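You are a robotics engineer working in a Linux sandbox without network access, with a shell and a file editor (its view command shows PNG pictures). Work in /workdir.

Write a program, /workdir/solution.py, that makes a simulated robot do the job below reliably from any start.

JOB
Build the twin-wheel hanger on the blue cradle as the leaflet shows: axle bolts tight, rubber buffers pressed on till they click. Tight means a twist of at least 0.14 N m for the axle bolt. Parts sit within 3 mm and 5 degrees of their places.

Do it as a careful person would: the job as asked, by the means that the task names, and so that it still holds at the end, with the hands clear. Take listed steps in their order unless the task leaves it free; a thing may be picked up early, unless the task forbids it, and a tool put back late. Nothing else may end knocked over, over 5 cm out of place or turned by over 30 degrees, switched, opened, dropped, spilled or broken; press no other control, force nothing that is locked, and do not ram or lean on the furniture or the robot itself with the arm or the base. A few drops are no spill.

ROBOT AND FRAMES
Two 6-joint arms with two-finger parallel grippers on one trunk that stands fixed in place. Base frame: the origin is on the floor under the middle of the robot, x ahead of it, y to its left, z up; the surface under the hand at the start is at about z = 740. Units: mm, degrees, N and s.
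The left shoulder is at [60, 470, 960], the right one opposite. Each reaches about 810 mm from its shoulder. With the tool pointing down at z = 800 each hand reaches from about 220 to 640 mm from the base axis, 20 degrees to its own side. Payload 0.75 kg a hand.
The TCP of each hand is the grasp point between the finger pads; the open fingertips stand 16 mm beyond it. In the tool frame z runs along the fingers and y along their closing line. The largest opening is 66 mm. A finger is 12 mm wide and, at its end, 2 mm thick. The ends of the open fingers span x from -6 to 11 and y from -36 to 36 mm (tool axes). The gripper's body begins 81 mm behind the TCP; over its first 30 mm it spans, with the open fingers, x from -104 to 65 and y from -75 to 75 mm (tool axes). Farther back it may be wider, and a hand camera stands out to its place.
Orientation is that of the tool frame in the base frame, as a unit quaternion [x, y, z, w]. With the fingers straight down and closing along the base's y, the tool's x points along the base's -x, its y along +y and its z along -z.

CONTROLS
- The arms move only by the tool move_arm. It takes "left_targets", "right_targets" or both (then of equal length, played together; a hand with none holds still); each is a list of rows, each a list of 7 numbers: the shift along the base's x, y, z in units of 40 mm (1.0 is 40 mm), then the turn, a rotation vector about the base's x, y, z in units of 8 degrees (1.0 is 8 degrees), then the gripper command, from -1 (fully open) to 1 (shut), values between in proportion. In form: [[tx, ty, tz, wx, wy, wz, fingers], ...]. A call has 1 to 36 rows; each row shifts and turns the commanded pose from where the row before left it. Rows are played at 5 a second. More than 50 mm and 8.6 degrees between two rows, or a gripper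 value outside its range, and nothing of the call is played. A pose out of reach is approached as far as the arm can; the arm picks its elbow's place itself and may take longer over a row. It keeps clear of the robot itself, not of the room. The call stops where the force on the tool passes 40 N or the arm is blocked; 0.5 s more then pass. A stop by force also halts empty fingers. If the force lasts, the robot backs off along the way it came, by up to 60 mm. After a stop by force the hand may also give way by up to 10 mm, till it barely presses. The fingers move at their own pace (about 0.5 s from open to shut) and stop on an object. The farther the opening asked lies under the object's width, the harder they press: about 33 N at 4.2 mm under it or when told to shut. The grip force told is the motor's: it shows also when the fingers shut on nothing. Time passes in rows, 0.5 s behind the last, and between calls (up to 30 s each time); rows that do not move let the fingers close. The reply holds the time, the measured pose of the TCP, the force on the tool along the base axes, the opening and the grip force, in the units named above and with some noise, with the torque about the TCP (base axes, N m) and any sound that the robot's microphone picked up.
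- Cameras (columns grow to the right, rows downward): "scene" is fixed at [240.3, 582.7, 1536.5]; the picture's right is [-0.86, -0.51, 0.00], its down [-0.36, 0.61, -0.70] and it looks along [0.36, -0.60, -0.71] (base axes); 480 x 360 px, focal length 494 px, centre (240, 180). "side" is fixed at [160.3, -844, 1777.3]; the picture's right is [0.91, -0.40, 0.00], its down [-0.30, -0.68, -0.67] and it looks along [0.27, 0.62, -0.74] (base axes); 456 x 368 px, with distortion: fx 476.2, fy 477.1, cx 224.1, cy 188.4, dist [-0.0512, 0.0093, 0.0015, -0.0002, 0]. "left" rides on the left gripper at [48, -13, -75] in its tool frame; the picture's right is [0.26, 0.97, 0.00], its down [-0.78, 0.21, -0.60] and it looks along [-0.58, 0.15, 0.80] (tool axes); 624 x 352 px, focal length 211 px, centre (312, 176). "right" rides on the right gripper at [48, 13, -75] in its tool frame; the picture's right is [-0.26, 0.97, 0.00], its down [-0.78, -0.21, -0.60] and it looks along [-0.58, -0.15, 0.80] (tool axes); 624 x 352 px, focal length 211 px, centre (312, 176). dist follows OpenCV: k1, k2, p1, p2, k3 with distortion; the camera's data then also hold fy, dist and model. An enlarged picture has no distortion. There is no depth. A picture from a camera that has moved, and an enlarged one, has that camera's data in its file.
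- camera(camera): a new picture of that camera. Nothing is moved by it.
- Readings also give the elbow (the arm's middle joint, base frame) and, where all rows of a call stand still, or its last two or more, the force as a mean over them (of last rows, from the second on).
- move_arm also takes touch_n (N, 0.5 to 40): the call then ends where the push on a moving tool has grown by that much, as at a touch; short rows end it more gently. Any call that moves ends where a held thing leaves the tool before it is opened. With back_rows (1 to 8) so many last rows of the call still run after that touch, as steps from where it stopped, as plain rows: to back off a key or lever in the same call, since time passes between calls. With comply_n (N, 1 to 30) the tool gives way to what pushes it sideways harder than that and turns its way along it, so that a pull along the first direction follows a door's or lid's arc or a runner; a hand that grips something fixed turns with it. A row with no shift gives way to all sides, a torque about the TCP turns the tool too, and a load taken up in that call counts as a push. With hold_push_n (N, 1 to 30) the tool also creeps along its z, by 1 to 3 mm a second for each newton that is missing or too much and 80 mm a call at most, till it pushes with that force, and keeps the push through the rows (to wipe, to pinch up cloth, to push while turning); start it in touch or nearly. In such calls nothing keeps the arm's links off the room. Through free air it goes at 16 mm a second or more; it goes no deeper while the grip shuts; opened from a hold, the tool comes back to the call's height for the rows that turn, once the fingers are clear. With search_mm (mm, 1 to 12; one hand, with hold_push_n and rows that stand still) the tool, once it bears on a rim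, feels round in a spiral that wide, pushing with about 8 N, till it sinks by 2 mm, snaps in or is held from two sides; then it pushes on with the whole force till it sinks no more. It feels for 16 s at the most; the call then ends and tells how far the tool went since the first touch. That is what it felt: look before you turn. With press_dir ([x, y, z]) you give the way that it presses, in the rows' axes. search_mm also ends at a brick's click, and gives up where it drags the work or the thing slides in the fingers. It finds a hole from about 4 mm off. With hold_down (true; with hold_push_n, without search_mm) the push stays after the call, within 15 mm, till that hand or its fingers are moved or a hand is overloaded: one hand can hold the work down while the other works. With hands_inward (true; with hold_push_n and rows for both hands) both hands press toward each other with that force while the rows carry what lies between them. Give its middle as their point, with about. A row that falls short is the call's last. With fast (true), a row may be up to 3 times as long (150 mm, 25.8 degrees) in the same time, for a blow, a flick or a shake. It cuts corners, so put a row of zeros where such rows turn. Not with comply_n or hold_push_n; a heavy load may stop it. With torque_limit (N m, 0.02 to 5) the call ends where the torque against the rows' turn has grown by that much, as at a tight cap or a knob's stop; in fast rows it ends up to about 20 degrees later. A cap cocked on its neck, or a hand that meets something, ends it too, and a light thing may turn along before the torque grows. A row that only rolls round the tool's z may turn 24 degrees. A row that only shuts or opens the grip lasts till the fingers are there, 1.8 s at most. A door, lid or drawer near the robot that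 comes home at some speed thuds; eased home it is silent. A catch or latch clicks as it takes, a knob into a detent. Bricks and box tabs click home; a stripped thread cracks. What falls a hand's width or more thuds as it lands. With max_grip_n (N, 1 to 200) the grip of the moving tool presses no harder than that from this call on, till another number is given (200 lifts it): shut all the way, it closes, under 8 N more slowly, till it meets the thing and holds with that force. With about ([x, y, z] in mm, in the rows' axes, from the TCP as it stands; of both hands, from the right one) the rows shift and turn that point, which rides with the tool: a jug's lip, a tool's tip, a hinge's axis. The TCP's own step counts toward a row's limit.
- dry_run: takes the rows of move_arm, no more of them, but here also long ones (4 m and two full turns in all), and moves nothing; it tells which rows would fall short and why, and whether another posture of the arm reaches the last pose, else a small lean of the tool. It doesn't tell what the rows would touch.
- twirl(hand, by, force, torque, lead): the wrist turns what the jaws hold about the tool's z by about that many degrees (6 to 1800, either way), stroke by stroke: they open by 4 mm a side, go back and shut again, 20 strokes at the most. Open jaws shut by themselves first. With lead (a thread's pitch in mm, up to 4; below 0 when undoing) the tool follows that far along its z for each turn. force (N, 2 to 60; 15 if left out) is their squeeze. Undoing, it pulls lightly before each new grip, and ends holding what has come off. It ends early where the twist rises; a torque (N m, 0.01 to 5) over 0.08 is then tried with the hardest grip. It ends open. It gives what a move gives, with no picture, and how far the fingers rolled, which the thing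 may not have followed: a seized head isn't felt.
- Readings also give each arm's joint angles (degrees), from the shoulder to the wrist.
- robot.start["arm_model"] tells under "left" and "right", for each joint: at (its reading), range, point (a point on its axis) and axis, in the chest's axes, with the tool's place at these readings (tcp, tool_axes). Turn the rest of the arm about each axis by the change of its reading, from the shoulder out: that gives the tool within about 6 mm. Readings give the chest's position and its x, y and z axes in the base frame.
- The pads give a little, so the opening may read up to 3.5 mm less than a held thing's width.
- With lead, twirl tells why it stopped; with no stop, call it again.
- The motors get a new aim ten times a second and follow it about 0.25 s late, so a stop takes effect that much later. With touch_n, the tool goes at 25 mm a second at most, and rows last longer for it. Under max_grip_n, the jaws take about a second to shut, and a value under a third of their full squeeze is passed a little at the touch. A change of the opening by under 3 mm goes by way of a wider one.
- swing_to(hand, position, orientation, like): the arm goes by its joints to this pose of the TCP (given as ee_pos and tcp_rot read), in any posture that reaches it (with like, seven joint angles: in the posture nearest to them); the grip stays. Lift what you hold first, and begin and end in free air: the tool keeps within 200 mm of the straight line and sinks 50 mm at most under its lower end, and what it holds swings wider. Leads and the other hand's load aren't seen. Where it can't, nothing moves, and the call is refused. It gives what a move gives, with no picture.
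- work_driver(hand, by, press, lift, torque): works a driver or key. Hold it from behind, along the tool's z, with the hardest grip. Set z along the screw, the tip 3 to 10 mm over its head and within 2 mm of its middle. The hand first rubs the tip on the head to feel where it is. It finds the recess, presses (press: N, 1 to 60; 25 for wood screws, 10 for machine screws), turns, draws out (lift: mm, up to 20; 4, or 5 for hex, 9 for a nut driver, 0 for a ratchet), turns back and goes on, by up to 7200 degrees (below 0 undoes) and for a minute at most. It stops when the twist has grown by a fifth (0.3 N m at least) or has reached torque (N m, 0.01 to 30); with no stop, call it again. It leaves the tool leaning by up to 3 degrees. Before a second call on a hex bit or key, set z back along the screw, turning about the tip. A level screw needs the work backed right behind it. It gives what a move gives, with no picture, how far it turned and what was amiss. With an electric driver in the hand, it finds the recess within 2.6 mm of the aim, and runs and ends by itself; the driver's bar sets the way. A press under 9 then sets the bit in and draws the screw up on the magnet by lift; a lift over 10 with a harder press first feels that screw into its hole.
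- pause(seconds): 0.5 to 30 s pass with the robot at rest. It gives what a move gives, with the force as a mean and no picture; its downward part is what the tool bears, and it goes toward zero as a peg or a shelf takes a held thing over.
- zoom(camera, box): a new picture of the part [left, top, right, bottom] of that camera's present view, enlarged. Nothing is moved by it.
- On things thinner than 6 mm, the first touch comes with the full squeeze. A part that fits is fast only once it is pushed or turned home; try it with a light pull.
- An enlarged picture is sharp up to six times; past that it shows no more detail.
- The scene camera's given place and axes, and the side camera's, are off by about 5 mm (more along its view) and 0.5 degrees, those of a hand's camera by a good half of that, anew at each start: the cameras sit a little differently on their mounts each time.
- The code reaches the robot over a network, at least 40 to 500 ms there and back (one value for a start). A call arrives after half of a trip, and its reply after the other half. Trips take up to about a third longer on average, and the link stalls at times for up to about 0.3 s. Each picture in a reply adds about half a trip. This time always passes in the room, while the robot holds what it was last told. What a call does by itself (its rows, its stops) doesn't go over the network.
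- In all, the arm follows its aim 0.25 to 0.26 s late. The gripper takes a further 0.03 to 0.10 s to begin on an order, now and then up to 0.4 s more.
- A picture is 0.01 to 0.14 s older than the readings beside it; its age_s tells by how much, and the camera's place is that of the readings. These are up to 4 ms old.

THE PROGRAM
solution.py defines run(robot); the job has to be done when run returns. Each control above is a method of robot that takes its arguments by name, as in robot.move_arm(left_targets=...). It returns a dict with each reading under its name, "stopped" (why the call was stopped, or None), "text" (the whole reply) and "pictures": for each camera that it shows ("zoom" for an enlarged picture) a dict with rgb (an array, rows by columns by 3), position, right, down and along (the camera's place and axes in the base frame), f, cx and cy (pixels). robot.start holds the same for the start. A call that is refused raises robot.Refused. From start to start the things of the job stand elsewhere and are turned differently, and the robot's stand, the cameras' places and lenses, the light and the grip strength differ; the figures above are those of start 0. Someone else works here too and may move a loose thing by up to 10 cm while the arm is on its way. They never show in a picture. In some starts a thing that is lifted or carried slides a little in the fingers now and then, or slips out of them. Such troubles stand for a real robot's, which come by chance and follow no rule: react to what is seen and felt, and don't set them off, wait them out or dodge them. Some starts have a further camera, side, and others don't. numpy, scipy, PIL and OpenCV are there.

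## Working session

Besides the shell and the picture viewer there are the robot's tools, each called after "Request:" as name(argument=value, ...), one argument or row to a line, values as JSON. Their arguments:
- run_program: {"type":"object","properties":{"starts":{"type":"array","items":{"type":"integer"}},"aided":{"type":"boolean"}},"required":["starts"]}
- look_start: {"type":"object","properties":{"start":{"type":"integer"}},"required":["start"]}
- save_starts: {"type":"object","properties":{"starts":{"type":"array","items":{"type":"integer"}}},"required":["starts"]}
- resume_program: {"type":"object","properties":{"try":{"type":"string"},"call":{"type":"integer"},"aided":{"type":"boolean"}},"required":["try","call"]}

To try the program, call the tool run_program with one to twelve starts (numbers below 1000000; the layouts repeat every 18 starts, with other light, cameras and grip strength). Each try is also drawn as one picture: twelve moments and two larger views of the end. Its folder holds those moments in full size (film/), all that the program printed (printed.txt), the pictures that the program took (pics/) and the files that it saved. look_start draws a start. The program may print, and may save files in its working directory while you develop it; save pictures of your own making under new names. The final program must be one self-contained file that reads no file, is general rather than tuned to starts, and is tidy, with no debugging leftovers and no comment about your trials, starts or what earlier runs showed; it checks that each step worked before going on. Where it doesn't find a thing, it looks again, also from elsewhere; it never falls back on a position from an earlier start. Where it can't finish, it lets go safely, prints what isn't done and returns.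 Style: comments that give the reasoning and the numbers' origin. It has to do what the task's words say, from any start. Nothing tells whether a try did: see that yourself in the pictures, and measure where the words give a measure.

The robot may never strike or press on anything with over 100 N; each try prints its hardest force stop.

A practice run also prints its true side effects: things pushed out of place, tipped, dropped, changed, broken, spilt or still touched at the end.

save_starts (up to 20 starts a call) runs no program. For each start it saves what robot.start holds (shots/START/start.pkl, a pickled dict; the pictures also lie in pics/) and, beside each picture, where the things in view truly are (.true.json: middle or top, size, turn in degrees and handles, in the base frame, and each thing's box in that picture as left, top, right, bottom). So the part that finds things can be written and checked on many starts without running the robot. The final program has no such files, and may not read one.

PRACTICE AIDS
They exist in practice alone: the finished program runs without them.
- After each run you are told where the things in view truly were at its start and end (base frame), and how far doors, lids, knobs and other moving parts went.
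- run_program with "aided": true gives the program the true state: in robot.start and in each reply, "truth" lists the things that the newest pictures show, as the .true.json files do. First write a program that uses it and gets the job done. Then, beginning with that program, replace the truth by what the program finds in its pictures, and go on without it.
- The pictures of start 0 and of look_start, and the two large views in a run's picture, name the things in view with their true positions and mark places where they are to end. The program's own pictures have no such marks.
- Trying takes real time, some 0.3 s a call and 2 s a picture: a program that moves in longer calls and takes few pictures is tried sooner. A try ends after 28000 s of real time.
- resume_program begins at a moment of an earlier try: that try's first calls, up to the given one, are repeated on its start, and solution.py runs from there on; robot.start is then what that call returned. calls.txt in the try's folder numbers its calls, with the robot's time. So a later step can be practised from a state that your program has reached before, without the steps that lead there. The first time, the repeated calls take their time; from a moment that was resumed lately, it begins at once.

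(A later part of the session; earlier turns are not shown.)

```bash
cd /workdir && cat src/h_bench.py
```

```text
# ----------------------------------------------------------------------------------------------
# The bench: what is known to lie where, going about over it, and searching it
# ----------------------------------------------------------------------------------------------

# Poses from which the hands' cameras together show the whole bench: for each arm three rows (y), and in
# each row three places (x, lean). The middle one of the first row shows the cradle.
LOOKOUT_ROWS, LOOKOUT_PLACES = dict(left=(260, 110, 400), right=(-170, -330, -20)), ((420, 5), (330, -5), (500, 15))
CARRY_HEIGHT = BENCH + 72       # clears a bolt that stands in the hanger, the tallest thing at 63 mm
FOUND = 0.6                     # the share of a thing's outline that has to lie on edges


def spread_round(tilt):
    """Yaws that spread axes of this tilt about 30 degrees apart."""
    return np.linspace(0, 360, max(round(12 * np.sin(tilt * RAD) ** 0.7), 1), endpoint=False)


class Bench:
    def __init__(self, robot):
        self.arms = [Arm(robot, side) for side in SIDES]
        self.cradle, self.frame, self.rest, self.board = make_cradle(), make_frame(), make_rest(), make_board()
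        self.loose, self.built = [], []      # the parts that were found, and what is already on the cradle
        self.failed = []                     # the tool poses of grips that went wrong
        self.mistaken = []                   # the places where a closer look did not find what was expected
        self.lost_at, self.wood = None, 0

    @property
    def known(self):
        return [b for b in dict.fromkeys([self.cradle, self.frame, self.rest, self.board, *self.built, *self.loose]) if b.T is not None]

    def seat(self, name, side):
        return self.frame.T @ pose([0, side * (STUD_Y if name == 'buffer' else AXLE_Y), SEATS[name]])

    def seated(self, name, side):
        return next((part for part in self.built if part.name == name and (part.p - self.frame.p)[1] * side > 0), None)

    def room(self, thing=None, at=None):
        """The room for handling a thing. To a pose under a fork, a wheel comes sideways."""
        behind = [app(thing.T, thing.corners)[:, 0].max() + 12] if thing else []
        room = Room(self.known, max([(self.cradle.p[0] if self.cradle.T is not None else 550) + 95, *behind]), self.failed)
        if at is not None and thing.name == 'wheel' and any(norm((at - self.seat('wheel', side))[:3, 3]) < 5 for side in SIDES.values()):
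            room.sweep = np.outer(np.linspace(0, -SLIDE, 7), self.frame.T[:3, 0])
        return room

    # ---- going about ----

    def park_pose(self, arm):
        return pose([320, 470 * SIDES[arm.side], 1000], tool_axes(0, 0))

    def park(self, arm):
        if norm(arm.T[:3, 3] - self.park_pose(arm)[:3, 3]) > 40:
            self.travel(arm, self.park_pose(arm))

    def use(self, arm):
        for other in self.arms:
            if other is not arm:
                self.park(other)

    def travel(self, arm, goal, opening=None):
        """Straight up, across by the joints and straight down. Where the way across would dip, or swing toward
        the leaflet or the robot's trunk, it is taken higher, or nearer to the shoulder or farther from it."""
        points = np.vstack([*hand_points(FULLY_OPEN), *([app(arm.in_hand, arm.part.corners)] if arm.part else [])])
        reach = max(app(T, points)[:, 0].max() - (app(T, points)[:, 2].min() - BENCH) / 2 for T in (arm.T, goal))
        room, ways = Room([], max(self.room().leaflet, reach)), []
        for higher, nearer in product((0, 40, 90), (0, 25, 50, -20)):
            up, over = (raised(T, max(CARRY_HEIGHT + higher - app(T, points)[:, 2].min(), 0)) for T in (arm.T, goal))
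            a, b = (np.clip(arm.joints(T), LOWEST, HIGHEST) for T in (up, over))
            fold = nearer * np.array([0, -0.8, 1, 0, 0, 0])
            across = [a + (b - a) * s + fold * np.sin(np.pi * s) for s in np.linspace(0, 1, 21)]
            X = np.vstack([app(arm.local @ arm.model(q), points) for q in across])
            ways.append((min(X[:, 2].min() - CARRY_HEIGHT + 8, room.gap(X), trunk_gap(arm, X) - 15), up, across, over))
            if ways[-1][0] > 0:
                break
        _, up, across, over = max(ways, key=lambda way: way[0])
        arm.follow(np.clip([*arm.line(up), *across, *arm.line(goal, over)], LOWEST - 3, HIGHEST + 1), 30 if arm.part else 45, opening)

    # ---- looking about ----

    def orient(self, arm, view):
        """Corrects the arm's idea of where it is by the cradle in this view; tells if that could be done."""
        start = view.T = arm.model(view.q) @ arm.mount
        freedom = Freedom(view, arm.camera_doubt(view.q))
        share, count = fit(view, [self.cradle], [freedom], self.known)[self.cradle]
        if share < FOUND or count < 40:
            view.T, freedom.doubt = start, arm.camera_doubt(view.q)
        arm.believe(view, freedom.doubt)
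        return view.T is not start

    def lookouts(self, arms, near=None):
        """Takes the arms to one lookout after another, the nearest to a place first, and gives their views."""
        places = [(arm, x, LOOKOUT_ROWS[arm.side][row], lean) for row in range(3) for arm in arms for x, lean in LOOKOUT_PLACES]
        if near is not None:
            places.sort(key=lambda place: np.hypot(place[1] + 70 + 4 * place[3] - near[0], (place[2] - near[1]) / 2))
        for arm, x, y, lean in places:
            self.use(arm)
            self.travel(arm, pose([x, y, 1000], tool_axes(-15 * SIDES[arm.side], lean)), FULLY_OPEN)
            yield arm, arm.look()

    def begin(self):
        """Parks the arms, and has each find its camera's mount, the bench's grey and the cradle."""
        for arm in self.arms:
            arm.swing(arm.joints(self.park_pose(arm)))
        for arm in self.arms:
            for _, view in self.lookouts([arm]):
                if arm.grey is None:
                    arm.find_mount(view)
                    t, seen = bench_map(view, BENCH)
                    arm.grey = view.grey = np.median(t[seen], axis=0)
                if self.cradle.T is None:
                    best = matches(view, self.cradle, BENCH + CRADLE_TOP, [0], [])[:1]
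                    self.cradle.T = pose([*best[0][1][:2], BENCH]) if best else None
                if self.cradle.T is not None and self.orient(arm, view):
                    self.scan(arm, view)
                    break
                if arm is self.arms[0]:
                    self.cradle.T = None
            else:
                raise Trouble('the cradle is not to be found')

    def missing(self):
        names = [thing.name for thing in (self.frame, self.board) if thing.T is None]
        return names + [name for name in PART_NAMES if sum(part.name == name for part in self.loose + self.built) < 2]

    def search(self, name):
        """Looks round till all things of this name are found, first where the last one was lost."""
        if name in self.missing():
            for arm, view in self.lookouts(self.arms if name == 'frame' else self.arms[::-1], self.lost_at):
                self.orient(arm, view)
                self.scan(arm, view)
                if name not in self.missing():
                    break
            else:
                self.mistaken = []
                return
        self.lost_at = None

    def forget(self, thing):
        """A thing is gone from its place. If it stood on the board, that may have been moved with all on it."""
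        on_board = lambda part: self.board.T is not None and self.board.gap(part.p[None]) < 3
        gone = [thing, self.board, *filter(on_board, self.loose)] if on_board(thing) else [thing]
        self.loose, self.lost_at = [part for part in self.loose if part not in gone], thing.middle
        for other in gone:
            other.T = None

    def scan(self, arm, view, names=('frame', 'board', *PART_NAMES)):
        """Tries the guesses that a view gives for all that is missing, first those near where it was lost."""
        for name in names:
            if name not in self.missing() or (name in ON_BOARD and self.board.T is None):
                continue
            if name == 'frame':
                guesses = matches(view, self.frame, BENCH + 18, range(0, 360, 10), [])[:1]
            elif name == 'board':
                guesses = matches(view, self.board, BENCH + 20, range(-90, 90, 10), self.known)[:1]
            elif name == 'bolt':
                guesses = specks(view, self.known)[:8]
            else:
                alike = [part for part in self.built[1:] + self.loose if part.name == name or name in ('wheel', 'washer')]
                guesses = matches(view, Part(name), BENCH + 16, [0], alike)[:4]
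            if self.lost_at is not None and name in PART_NAMES:
                guesses = apart(guesses + (strays(view, self.known) if name in ('washer', 'bolt') else []), 12)
                guesses = sorted(guesses, key=lambda guess: norm(guess[1] - self.lost_at))[:8]
            for score, place, yaw in guesses:
                if name in self.missing() and (name == 'bolt' or score > 0.48 or self.lost_at is not None):
                    close = copy(view)
                    close.pictures = view.pictures[:1]
                    arm.enlarge(close, place, 125 if name in ('frame', 'board') else 45)
                    if name == 'frame':
                        self.identify_frame(close, place, yaw)
                    elif name == 'board':
                        self.identify_board(close, place, yaw)
                    else:
                        self.identify_part(close, place, name)

    def identify_frame(self, view, place, yaw):
        """The frame need not lie level."""
        self.rest.T, guess = None, self.frame_at_rest(pose(place, rz(yaw)))
        self.frame.T = raised(guess, max(BENCH + 9 - guess[2, 3], 0))
        share, count = fit(view, [self.frame], [Freedom(self.frame, [6, 6, 5, 4, 4, 4])], self.known)[self.frame]
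        if share < FOUND or count < 200:
            self.frame.T = None
            return
        self.wood = 0
        self.measure_rest(view)

    def measure_rest(self, view):
        """Little of the wooden rest shows, so the views are added up. In doubt it is taken to be under the frame."""
        z = BENCH + REST_TOP
        under_frame = bench_map(view, z)[1] & ~open_map(view, z, [self.frame])[1]
        self.wood = 0.7 * self.wood + votes(view, self.rest, z, [b for b in self.known if b is not self.rest]) + 0.05 * under_frame
        distance = norm(GRID[..., :2] - self.frame.middle[:2], axis=-1)
        templates = {yaw: np.maximum(footprint(self.rest, yaw), 0) for yaw in range(0, 360, 4)}
        for _, place, yaw in best_places(np.float32(self.wood * ramp(distance, 260, 80)), templates, z, 0.02)[:1]:
            self.rest.T = pose([*place[:2], BENCH], rz(yaw))
            fit(view, [self.rest], [Freedom(self.rest, [3, 3, 0, 0, 0, 2.5])], self.known)

    def identify_board(self, view, place, yaw):
        """The board is the same both ways round; the parts on it tell its ends apart."""
        options = []
        for turn in (yaw, yaw + 180):
            board = make_board()
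            board.T, parts = pose([*place[:2], BENCH], rz(turn)), [Part(name) for name in ON_BOARD for _ in BOARD_ROWS]
            for part, y in zip(parts, BOARD_ROWS * 3):
                part.T = board.T @ pose([ON_BOARD[part.name][0], y, ON_BOARD[part.name][1]])
            fit(view, [board, *parts], [Freedom([board, *parts], [5, 5, 1, 0, 0, 4])], self.known)
            found = fit(view, [board, *parts], [Freedom(part, [1, 1, 0, 0, 0, 0]) for part in parts], self.known, coarse=False)
            if found[board][0] > FOUND and min(count for _, count in found.values()) > 8:
                options.append((sum(share for share, _ in found.values()), board.T, [part for part in parts if found[part][0] > 0.5]))
        if options:
            _, self.board.T, parts = max(options, key=lambda option: option[0])
            self.loose += [part for part in parts if all(norm(part.p - other.p) > 10 for other in self.loose)]

    def floor(self, places, without=None):
        """The height of what lies under each place."""
        X = np.reshape(places, (-1, 3))
        eye = X.mean(0) + 1e5 * UP
        rays = unit(X - eye)
        depth = cast([b for b in self.known if not b.held and b is not without], eye, rays)[0]
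        return np.maximum(eye[2] + depth * rays[:, 2], BENCH).reshape(np.shape(places)[:-1])

    def frame_at_rest(self, T):
        """How the frame comes to lie at a place: with its centre of weight as low as what is under it allows."""
        T, points = level(T, BENCH), self.frame.underside
        heights = self.floor(app(T, points), self.frame) - BENCH
        z, *slope = linprog([1, *FRAME_WEIGHT_AT], -np.c_[np.ones(len(points)), points[:, :2]], -heights, bounds=(None, None)).x
        return raised(T, z) @ pose(R=turn_onto(UP, [-slope[0], -slope[1], 1]))

    def likely_poses(self, view, place, part):
        """Poses that put a part where this view shows a place, each with a bonus and how unsure its height and tilt are.

        It may have fallen into its seat. It may rest at one of the first two places on the line of sight that have
        a floor under them. Next to a step in the floor, or if it fell from a hand, it may lean any way."""
        def seen_at(floor, T):
            z = floor + app(T, part.centre)[2]
            return pose([*(view.p + (place - view.p) * (z - view.p[2]) / (place[2] - view.p[2]))[:2], floor]) @ T

        if self.built and part.name != 'bolt':
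            for seat in (self.seat(part.name, side) for side in SIDES.values() if not self.seated(part.name, side)):
                if norm(seen_at(seat[2, 3], part.resting(0, 0))[:3, 3] - seat[:3, 3]) < 15:
                    yield 0.05, 0.5, seat
        heights = BENCH + np.arange(60, -1, -1)
        line = np.array([seen_at(z + min(8 - part.height / 2, 0), np.eye(4))[:3, 3] for z in heights])
        stops = np.flatnonzero(np.diff(self.floor(line) > heights - 0.5, prepend=False))[:3:2]
        for floor in heights[stops]:
            if part.name == 'bolt' and floor == BENCH:      # here it has to match by its shading as well
                for likeness, T in match_bolt(view, app(seen_at(floor, part.resting(80, 0)), part.centre), self.known):
                    yield likeness - 0.3, 0, T
            elif part.name == 'bolt':
                yield from ((0, 4, seen_at(floor, part.resting(80, yaw))) for yaw in range(0, 360, 20))
            else:
                yield from ((0, 0.5, seen_at(floor, part.resting(tilt, yaw))) for tilt in part.rests for yaw in spread_round(tilt))
        around = self.floor(line[stops[0]] + circle(0 * UP, part.radius + 3, 3)[0])
        if self.lost_at is not None and (np.ptp(around) > 1 or part.name in ('bush', 'buffer')):
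            tilts = (20, 45, 75) if len(part.rests) == 1 else range(0, 181, 30)
            for floor in {round(around.min()), heights[stops[0]]}:
                yield from ((-0.08, 10, seen_at(floor, part.resting(tilt, yaw))) for tilt in tilts for yaw in spread_round(tilt))

    def identify_part(self, view, place, name):
        """Takes the likely pose that fits best, if it fits well. A place where a closer look found nothing counts for less."""
        part, best = Part(name), (0, None)
        for bonus, unsure, part.T in self.likely_poses(view, place, part):
            hopeless = bonus < 0 and unsure and best[0] < 0.3 and name in ('washer', 'bolt')
            if best[0] < 0.93 + bonus and not hopeless:
                aside, spin = (3.5, 12) if unsure else (1.2, 6)
                freedom = Freedom(part, [aside, aside, 1 + unsure / 3, unsure, unsure, spin], pose(part.middle))
                share, count = fit(view, [part], [freedom], self.known)[part]
                score = share + bonus - 0.1 * sum(norm(part.middle - other) < 12 for other in self.mistaken)
                if score > best[0] and count > (80 if name == 'bolt' else 30) and has_colour(view, part, self.known):
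                    best = score, part.T
        score, part.T = best
        note('identify', name, place, round(score, 2), *([part.middle, round(angle(part.T[:3, 2], UP))] if score else []))
        if score > 0.7 and all(norm(part.middle - other.middle) > 12 for other in self.loose + self.built[1:]):
            self.loose.append(part)
```

```bash
cd /workdir && cat src/i_hands.py
```

```text
# ----------------------------------------------------------------------------------------------
# Handling: measuring from close by, picking up and setting down
# ----------------------------------------------------------------------------------------------

WEIGHT = dict(frame=4.7, wheel=0.4, bush=0.15, washer=0.05, bolt=0.35, buffer=0.05)     # N, from their sizes
HARDEST, EMPTY = 200, 3.0       # the squeeze that lifts the limit, and the opening under which nothing is held
SQUEEZE = dict(frame=HARDEST, wheel=15, bush=25, washer=12, bolt=25, buffer=15)         # N
PIVOT = np.array([np.mean(PINS), 0, 0])     # on the cradle; the frame has some 2 degrees of play about it


class Hands(Bench):
    # ---- measuring ----

    def sight(self, arm, spot, hiding=()):
        """A view, with the arm measured against the cradle and the hanger as far as they are in it."""
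        view = arm.look(spot)
        start = view.T = arm.model(view.q) @ arm.mount
        arm.believe(view, arm.camera_doubt(view.q))
        before = [thing.T for thing in self.built]
        camera = Freedom([view, arm.part] if arm.part else view, arm.camera_doubt(view.q))
        play = [Freedom(self.built, [0.3, 0.3, 0, 0, 0, 1], self.cradle.T @ pose(PIVOT))] if self.built else []
        found = fit(view, [self.cradle, *self.built[:1]], [camera, *play], [*self.known, *hiding]).values()
        count = sum(n for _, n in found)
        if count < 60 or sum(share * n for share, n in found) < FOUND * count:
            view.T, camera.doubt = start, arm.camera_doubt(view.q)
            for thing, T in zip(self.built, before):
                thing.T = T
        view.doubt = camera.doubt + np.diag([0.3] * 3 + [0.1] * 3) ** 2
        arm.believe(view, view.doubt)
        return view

    def step_back(self, arm):
        arm.follow(arm.line(pose([-12, 12 * SIDES[arm.side], 20]) @ arm.T), 15)

    def locate(self, arm, thing, seat=None):
        """Measures a thing from close by, and if need be from a little higher, where it glints differently.
        If it isn't about where it was, it has to be looked for anew."""
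        lying = 45 < angle(thing.T[:3, 2], UP) < 135
        for again in (False, True):
            if again:
                self.step_back(arm)
            view = self.sight(arm, (thing.middle, thing.radius + 10))
            start, was, options = view.T, seat() if seat else thing.T, []
            for wider, rest in ((1, [0.5, 0.5, 0.5]), (2.5, [3, 4, 4])):        # what has fallen may lie on other things
                view.T, thing.T = start, was
                sigma = wider * np.r_[3, 3, 2, 2, 2, 2] if thing is self.frame else [2.5 * wider, 2.5 * wider, *rest, 5 * wider * lying]
                share, count = fit(view, [thing], [Freedom(thing, sigma, pose(thing.middle)), Freedom(view, view.doubt)], self.known)[thing]
                if count > 25 and (thing is self.frame or has_colour(view, thing, self.known)):
                    options.append((share - 0.13 * (wider > 1 and thing.name == 'bolt') - 0.05 * (wider > 1), thing.T, view.T))
                    if share > (0.6 if thing.name in ('frame', 'bolt') else 0.8):
                        break
            share, thing.T, view.T = max(options, key=lambda option: option[0], default=(0, was, start))
            if share > (0.45 if thing.name == 'bolt' else 0.58):
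                arm.believe(view, view.doubt)
                return view
            thing.T, view.T = was, start
        self.forget(thing)
        if isinstance(thing, Part):
            self.scan(arm, view, [thing.name])
            self.mistaken.append(self.lost_at)
        raise Trouble(f'the {thing.name} is not where it was expected')

    def post_watcher(self, arm, place):
        """Takes the other hand to where it sees a place from the side, well clear of this one."""
        other = self.arms[1 - self.arms.index(arm)]
        way = unit((place - other.shoulder) * [1, 1, 0])
        self.travel(other, pose((place - 235 * way) * [1, 1, 0] + (BENCH + 125) * UP, tool_axes(heading(way), 20)), FULLY_OPEN)
        return other

    def measure_hold(self, arm, spot, watcher=None):
        """Measures the arm and how the thing sits in its fingers; gives the views. The thing turns most easily
        about their closing line, and may have slid."""
        self.check_grip(arm)
        part, views = arm.part, [self.sight(watcher, spot, make_fingers(arm.width, arm.T))] if watcher else []
        views.append(self.sight(arm, spot))
        options, watched_from = [], views[0].T
        if part.name == 'bolt' and abs(arm.in_hand[1, 2]) < 0.5:      # the opening tells if flats or corners face the fingers
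            arm.in_hand = arm.in_hand @ pose(R=rz(heading(arm.in_hand[1, :2]) - 90 * (arm.width > 19.6)))
        pads = arm.T @ pose(TIP - [0, 0, 4])
        for slid, turned in [(1, 0), (3.5, 0)] + [(2, turned) for turned in (15, -15, 30, -30) if watcher]:
            part.T, views[0].T = pads @ pose(R=ry(turned)) @ inv(pads) @ arm.T @ arm.in_hand, watched_from
            freedom = Freedom(part, [1.5 * slid, 0.6, 1.5 * slid, 1.5 * slid, 3 * slid, 1.5 * slid], pads)
            share, count = fit(views, [part], [freedom] + [Freedom(view, view.doubt) for view in views[:-1]],
                               self.known + make_fingers(arm.width, arm.T))[part]
            options.append(((share - 0.08 * (slid > 1)) * (count > 15), part.T))
            if options[-1][0] > 0.78:
                break
        share, T = max(options, key=lambda option: option[0])
        if share > 0.4:
            arm.in_hand = inv(arm.T) @ T
        arm.carry_along()
        if share <= 0.4:
            raise Trouble(f'the {part.name} is not to be seen in the hand')
        return views

    # ---- picking up ----

    def descend(self, arm, goal, opening, over=6.0):
        """From the height of a look, takes the open fingers down round a thing; the last stretch goes by feel.
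        Tells how far they stay short."""
        arm.follow(arm.line(raised(goal, over + 1), raised(goal, HOVER)), 10, opening)
        arm.settle(raised(goal, over), TIP, 1.0, 3)
        return arm.lower(goal, TIP, 2.0, 10)

    @contextmanager
    def risking(self, tool):
        """If what is done within goes wrong, this tool pose is shunned from then on."""
        self.failed.append(tool)
        yield
        self.failed.pop()

    def take_hold(self, arm, thing, in_hand):
        arm.part, arm.in_hand, thing.held = thing, in_hand, True
        arm.load, arm.source, arm.troubles = WEIGHT[thing.name], thing.T, 0

    def pick(self, arm, key, thing):
        """Grips a thing where it lies. If a look from close by shows it elsewhere, the hand goes there and looks again."""
        self.use(arm)
        over = None
        for _ in range(3):
            room = self.room(thing)
            room.favourite = over
            way = room.reaches([arm], thing, thing.T, [(arm, key)]).get((arm, key))
            if not way:
                raise Trouble(f'the {thing.name} is out of reach')
            _, goal, opening, width = way
            if over is not None and (abs(pose_error(goal, over)) < 10).all():
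                break
            over = goal
            with self.risking(goal):
                self.travel(arm, raised(goal, HOVER), FULLY_OPEN)
            self.locate(arm, thing)
        with self.risking(goal):
            short = self.descend(arm, goal, opening)
            note('short', round(short, 1))
            if short > 5:
                raise Trouble(f'the fingers do not get down round the {thing.name}')
            arm.set_fingers(0, max_grip_n=SQUEEZE[thing.name])
            if not width - 5.5 < arm.width < width + 2:
                raise Trouble(f'the grip on the {thing.name} failed')
        # The closing fingers push the thing to the middle between them, and turn it square to them.
        hold = inv(arm.T) @ thing.T
        if thing is self.frame:
            square, point = turn_onto(hold[:3, 1] * np.sign(hold[1, 1]), [0, 1, 0]), FORK_GRIP * [1, key[1][0], 1]
        elif key[1] == 'pinch':
            square, point = turn_onto(hold[:3, 2] * np.sign(hold[1, 2]), [0, 1, 0]), thing.grip * UP
        else:
            square, point = turn_onto(hold[:3, 2], hold[:3, 2] * [1, 0, 1]), (SHANKS[thing.name][0] if key[1] == 'shank' else thing.grip) * UP
        point = app(hold, point)
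        self.take_hold(arm, thing, pose([0, -point[1], 0]) @ about(point, square) @ hold)

    def stages(self, thing):
        """Free places on the cradle where a thing can be set down for a new grip, each 2 mm over its floor."""
        if thing is self.frame:     # on both pads, with its tail beside the pins
            places = [pose([17, 55 * side, PLATE]) for side in (1, -1)]
        elif thing.name == 'wheel':
            places = [pose([-10, 50 * side, PLATE]) for side in (1, -1)]
        else:
            ways = [(0, 0)] if thing.name != 'bolt' else []
            if thing.name == 'bolt' or angle(thing.T[:3, 2], UP) > 45:       # what lies badly is first laid down better
                ways += [(tilt, yaw) for tilt in thing.rests if 0 < tilt < 180 for yaw in range(0, 360, 45)]
            places = [pose([-65, 65 * side, 0]) @ thing.resting(*way) for side in (1, -1) for way in ways]
        places = [raised(self.cradle.T @ place, CRADLE_TOP + 2) for place in places]
        return [T for T in places if all(norm(app(T, thing.centre) - part.middle) > 50 for part in self.loose if part is not thing)]

    def plan(self, thing, seat, stages):
        """The arm and grip that take a thing to its seat. Where no one grip serves well at both ends, they take
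        it to a stage instead. Costs up to 7 are easy; a stage costs 4."""
        here, there = (self.room(thing, T).reaches(self.arms, thing, T) for T in (thing.T, seat))
        best = *best_carry(here, there), None
        for stage in stages:
            if best[0] > 7 and (abs(pose_error(stage, thing.T)) > 15).any():
                between = self.room(thing).reaches(self.arms, thing, stage, {*here, *there})
                cost, arm, key = best_carry(here, between)
                cost += min(best_carry(between, there)[0], 25) + 4
                best = min(best, (cost, arm, key, stage), key=lambda plan: plan[0])
        return best

    def fetch(self, thing, seat, may_lift=True):
        """Grips a thing so that it can be put on its seat; gives the arm."""
        for _ in range(4):
            if thing.held:
                return next(arm for arm in self.arms if arm.part is thing)
            cost, arm, key, stage = self.plan(thing, seat, self.stages(thing) if may_lift else [])
            note(thing.name, arm and arm.side[0], key, round(cost, 1), 'stage' * (stage is not None))
            if arm is None:
                break
            self.pick(arm, key, thing)
            if stage is not None:
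                self.set_down(arm, stage)
        raise Trouble(f'there is no way to grip the {thing.name}')

    # ---- carrying and setting down ----

    def check_grip(self, arm):
        if arm.width < EMPTY:
            raise Trouble(f'the {arm.part.name} has slipped from the fingers')

    def tool_for(self, arm, target, like):
        """The tool pose that gives the held thing this pose. A round part only needs its axis to be right."""
        R = target[:3, :3]
        if arm.part is not self.frame:
            R = turn_onto((like @ arm.in_hand)[:3, 2], R[:, 2]) @ (like @ arm.in_hand)[:3, :3]
        return pose(target[:3, 3], R) @ inv(arm.in_hand)

    def easiest_hold(self, arm, target):
        """The cost and the tool pose of the easiest way to hold the thing in a pose; a round one may be spun."""
        poses = [target @ pose(R=rz(spin)) @ inv(arm.in_hand) for spin in ([0] if arm.part is self.frame else range(0, 360, 5))]
        cost, goal, _ = self.room(arm.part, target).easiest(arm, [(0, T) for T in poses], arm.width, arm.part)
        return (cost, goal) if goal is not None else min(((strain(arm, T) + 50, T) for T in poses), key=lambda option: option[0])

    def carry(self, arm, target, height, planned=None):
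        """Takes the held thing to a height over a pose, holding it as is easiest in the planned pose."""
        cost, goal = self.easiest_hold(arm, target if planned is None else planned)
        if cost == np.inf:
            raise Trouble(f'the {arm.part.name} is held so that it does not reach its place')
        goal = self.tool_for(arm, target, goal)
        self.use(arm)
        self.rise(arm, 25)      # slowly, for it may stand on a peg
        self.travel(arm, raised(goal, height))
        return goal

    def bring(self, arm, target, entry=0.0, planned=None, watched=False, beside=None):
        """Brings the held thing to 3 mm over a pose's entry, measured from close by; gives the tool pose at the
        target. That is a function, as it may be known better after each look. The hand's own camera can't tell
        a long part's tilt, so the other hand may watch; it also measures a loose part beside the target."""
        part = arm.part
        goal = self.carry(arm, target(), entry + HOVER, planned)
        self.measure_hold(arm, (part.middle - HOVER / 2 * UP, part.radius + HOVER / 2))
        watcher = None
        for look in range(4):
            goal = self.tool_for(arm, target(), goal)
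            if not allowed(arm.joints(raised(goal, entry))):
                raise Trouble(f'the {part.name} has turned in the fingers')
            if look and (abs(pose_error(raised(goal, entry + 10), arm.T)) < [6, 6, 8, 5, 5, 5]).all():
                break
            arm.follow(arm.line(raised(goal, entry + 10)), 8)
            watcher = watcher or watched and self.post_watcher(arm, part.p)
            views = self.measure_hold(arm, (part.middle - 8 * UP, part.radius + 12), watcher)
            if beside:
                was, scene = beside.T, self.known + make_fingers(arm.width, arm.T)
                if fit(views, [beside], [Freedom(beside, [1.5, 1.5, 0.3, 0, 0, 0])], scene)[beside][0] < 0.45:
                    beside.T = was
                if not has_colour(views[0], beside, scene):
                    self.built.remove(beside)
                    self.forget(beside)
                    raise Trouble(f'the {beside.name} is gone from its place')
        else:
            raise Trouble(f'the {part.name} does not keep still in the fingers')
        point = self.lead_point(arm)
        for height in (7, 4):
            arm.nudge(raised(goal, entry + height), point)
        arm.settle(raised(goal, entry + 3), point)
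        return goal

    def insert(self, arm, entry, *stages):
        """Takes the tip of the held part into a hole; each stage is a tool pose to aim at and a depth under the entry.

        The arm jitters by more than the hole's play, so the tip may land on the rim. To feel about there for
        long would turn the part in the fingers: it is lifted and aimed anew instead."""
        point, width = self.lead_point(arm), arm.width
        for again in (False, True):
            if again:
                self.rise(arm, 6)
                arm.settle(raised(stages[0][0], entry + 3), point)
            for goal, depth in stages:
                left = arm.lower(raised(goal, entry - depth), point, 1.0, 6, patience=5)
            note('peck', arm.part.name, round(left, 1), pose_error(goal, arm.T, point)[:2], round(arm.width - width, 1))
            self.check_grip(arm)
            if abs(arm.width - width) > 0.7:
                raise Trouble(f'the {arm.part.name} has moved in the fingers')
            if left < 1.5 and norm(pose_error(goal, arm.T, point)[:2]) < 3.5:
                return
        raise Trouble(f'the {arm.part.name} does not go into its hole')

    def lead_point(self, arm):
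        """The point of the held thing that has to be most exact, in the tool's frame."""
        return app(arm.in_hand, PIVOT - [FRAME_SEAT[0, 3], 0, 0] if arm.part is self.frame else [0, 0, 0])

    def fingertip_height(self, arm, tool):
        return app(tool, hand_points(arm.width)[0])[:, 2].min()

    def let_go(self, arm, room=5.0):
        part, arm.part, arm.load = arm.part, None, 0.0
        if part:
            part.held = False
        arm.set_fingers(arm.width + 2 + 2 * room)

    def rise(self, arm, height=HOVER):
        arm.follow(arm.line(raised(arm.T, height)), 10)

    def set_down(self, arm, stage):
        """By feel; the next grip begins with a look anyway."""
        part = arm.part
        goal = self.carry(arm, stage, 10)
        self.check_grip(arm)
        arm.lower(raised(goal, -12), app(arm.in_hand, part.centre), 2.0, 8)
        part.T = pose([*part.p[:2], stage[2, 3] - 2], stage[:3, :3])
        arm.part = None
        part.held = False
        self.let_go(arm)
        self.rise(arm)

    def put_away(self, arm):
        part = arm.part
        places = self.stages(part) + [raised(arm.source, 2)] * (part.name in ('wheel', 'bolt'))
        if not places:
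            raise Trouble(f'there is no room to set the {part.name} down')
        self.set_down(arm, min(places, key=lambda place: self.easiest_hold(arm, place)[0]))

    def recover(self):
        """After trouble: makes each arm's command known again and takes its hand clear. A thing that is still
        held gets one more try with the same grip, and is then set down."""
        for arm in self.arms:
            arm.swing(arm.q)
            part = arm.part
            if not part or arm.width < EMPTY:
                self.let_go(arm)
                if part:
                    self.forget(part)
            if arm.T[2, 3] < CARRY_HEIGHT + 30:
                self.rise(arm)
        for arm in self.arms:
            if arm.part:
                arm.troubles += 1
                if arm.troubles > 1:
                    self.put_away(arm)
```

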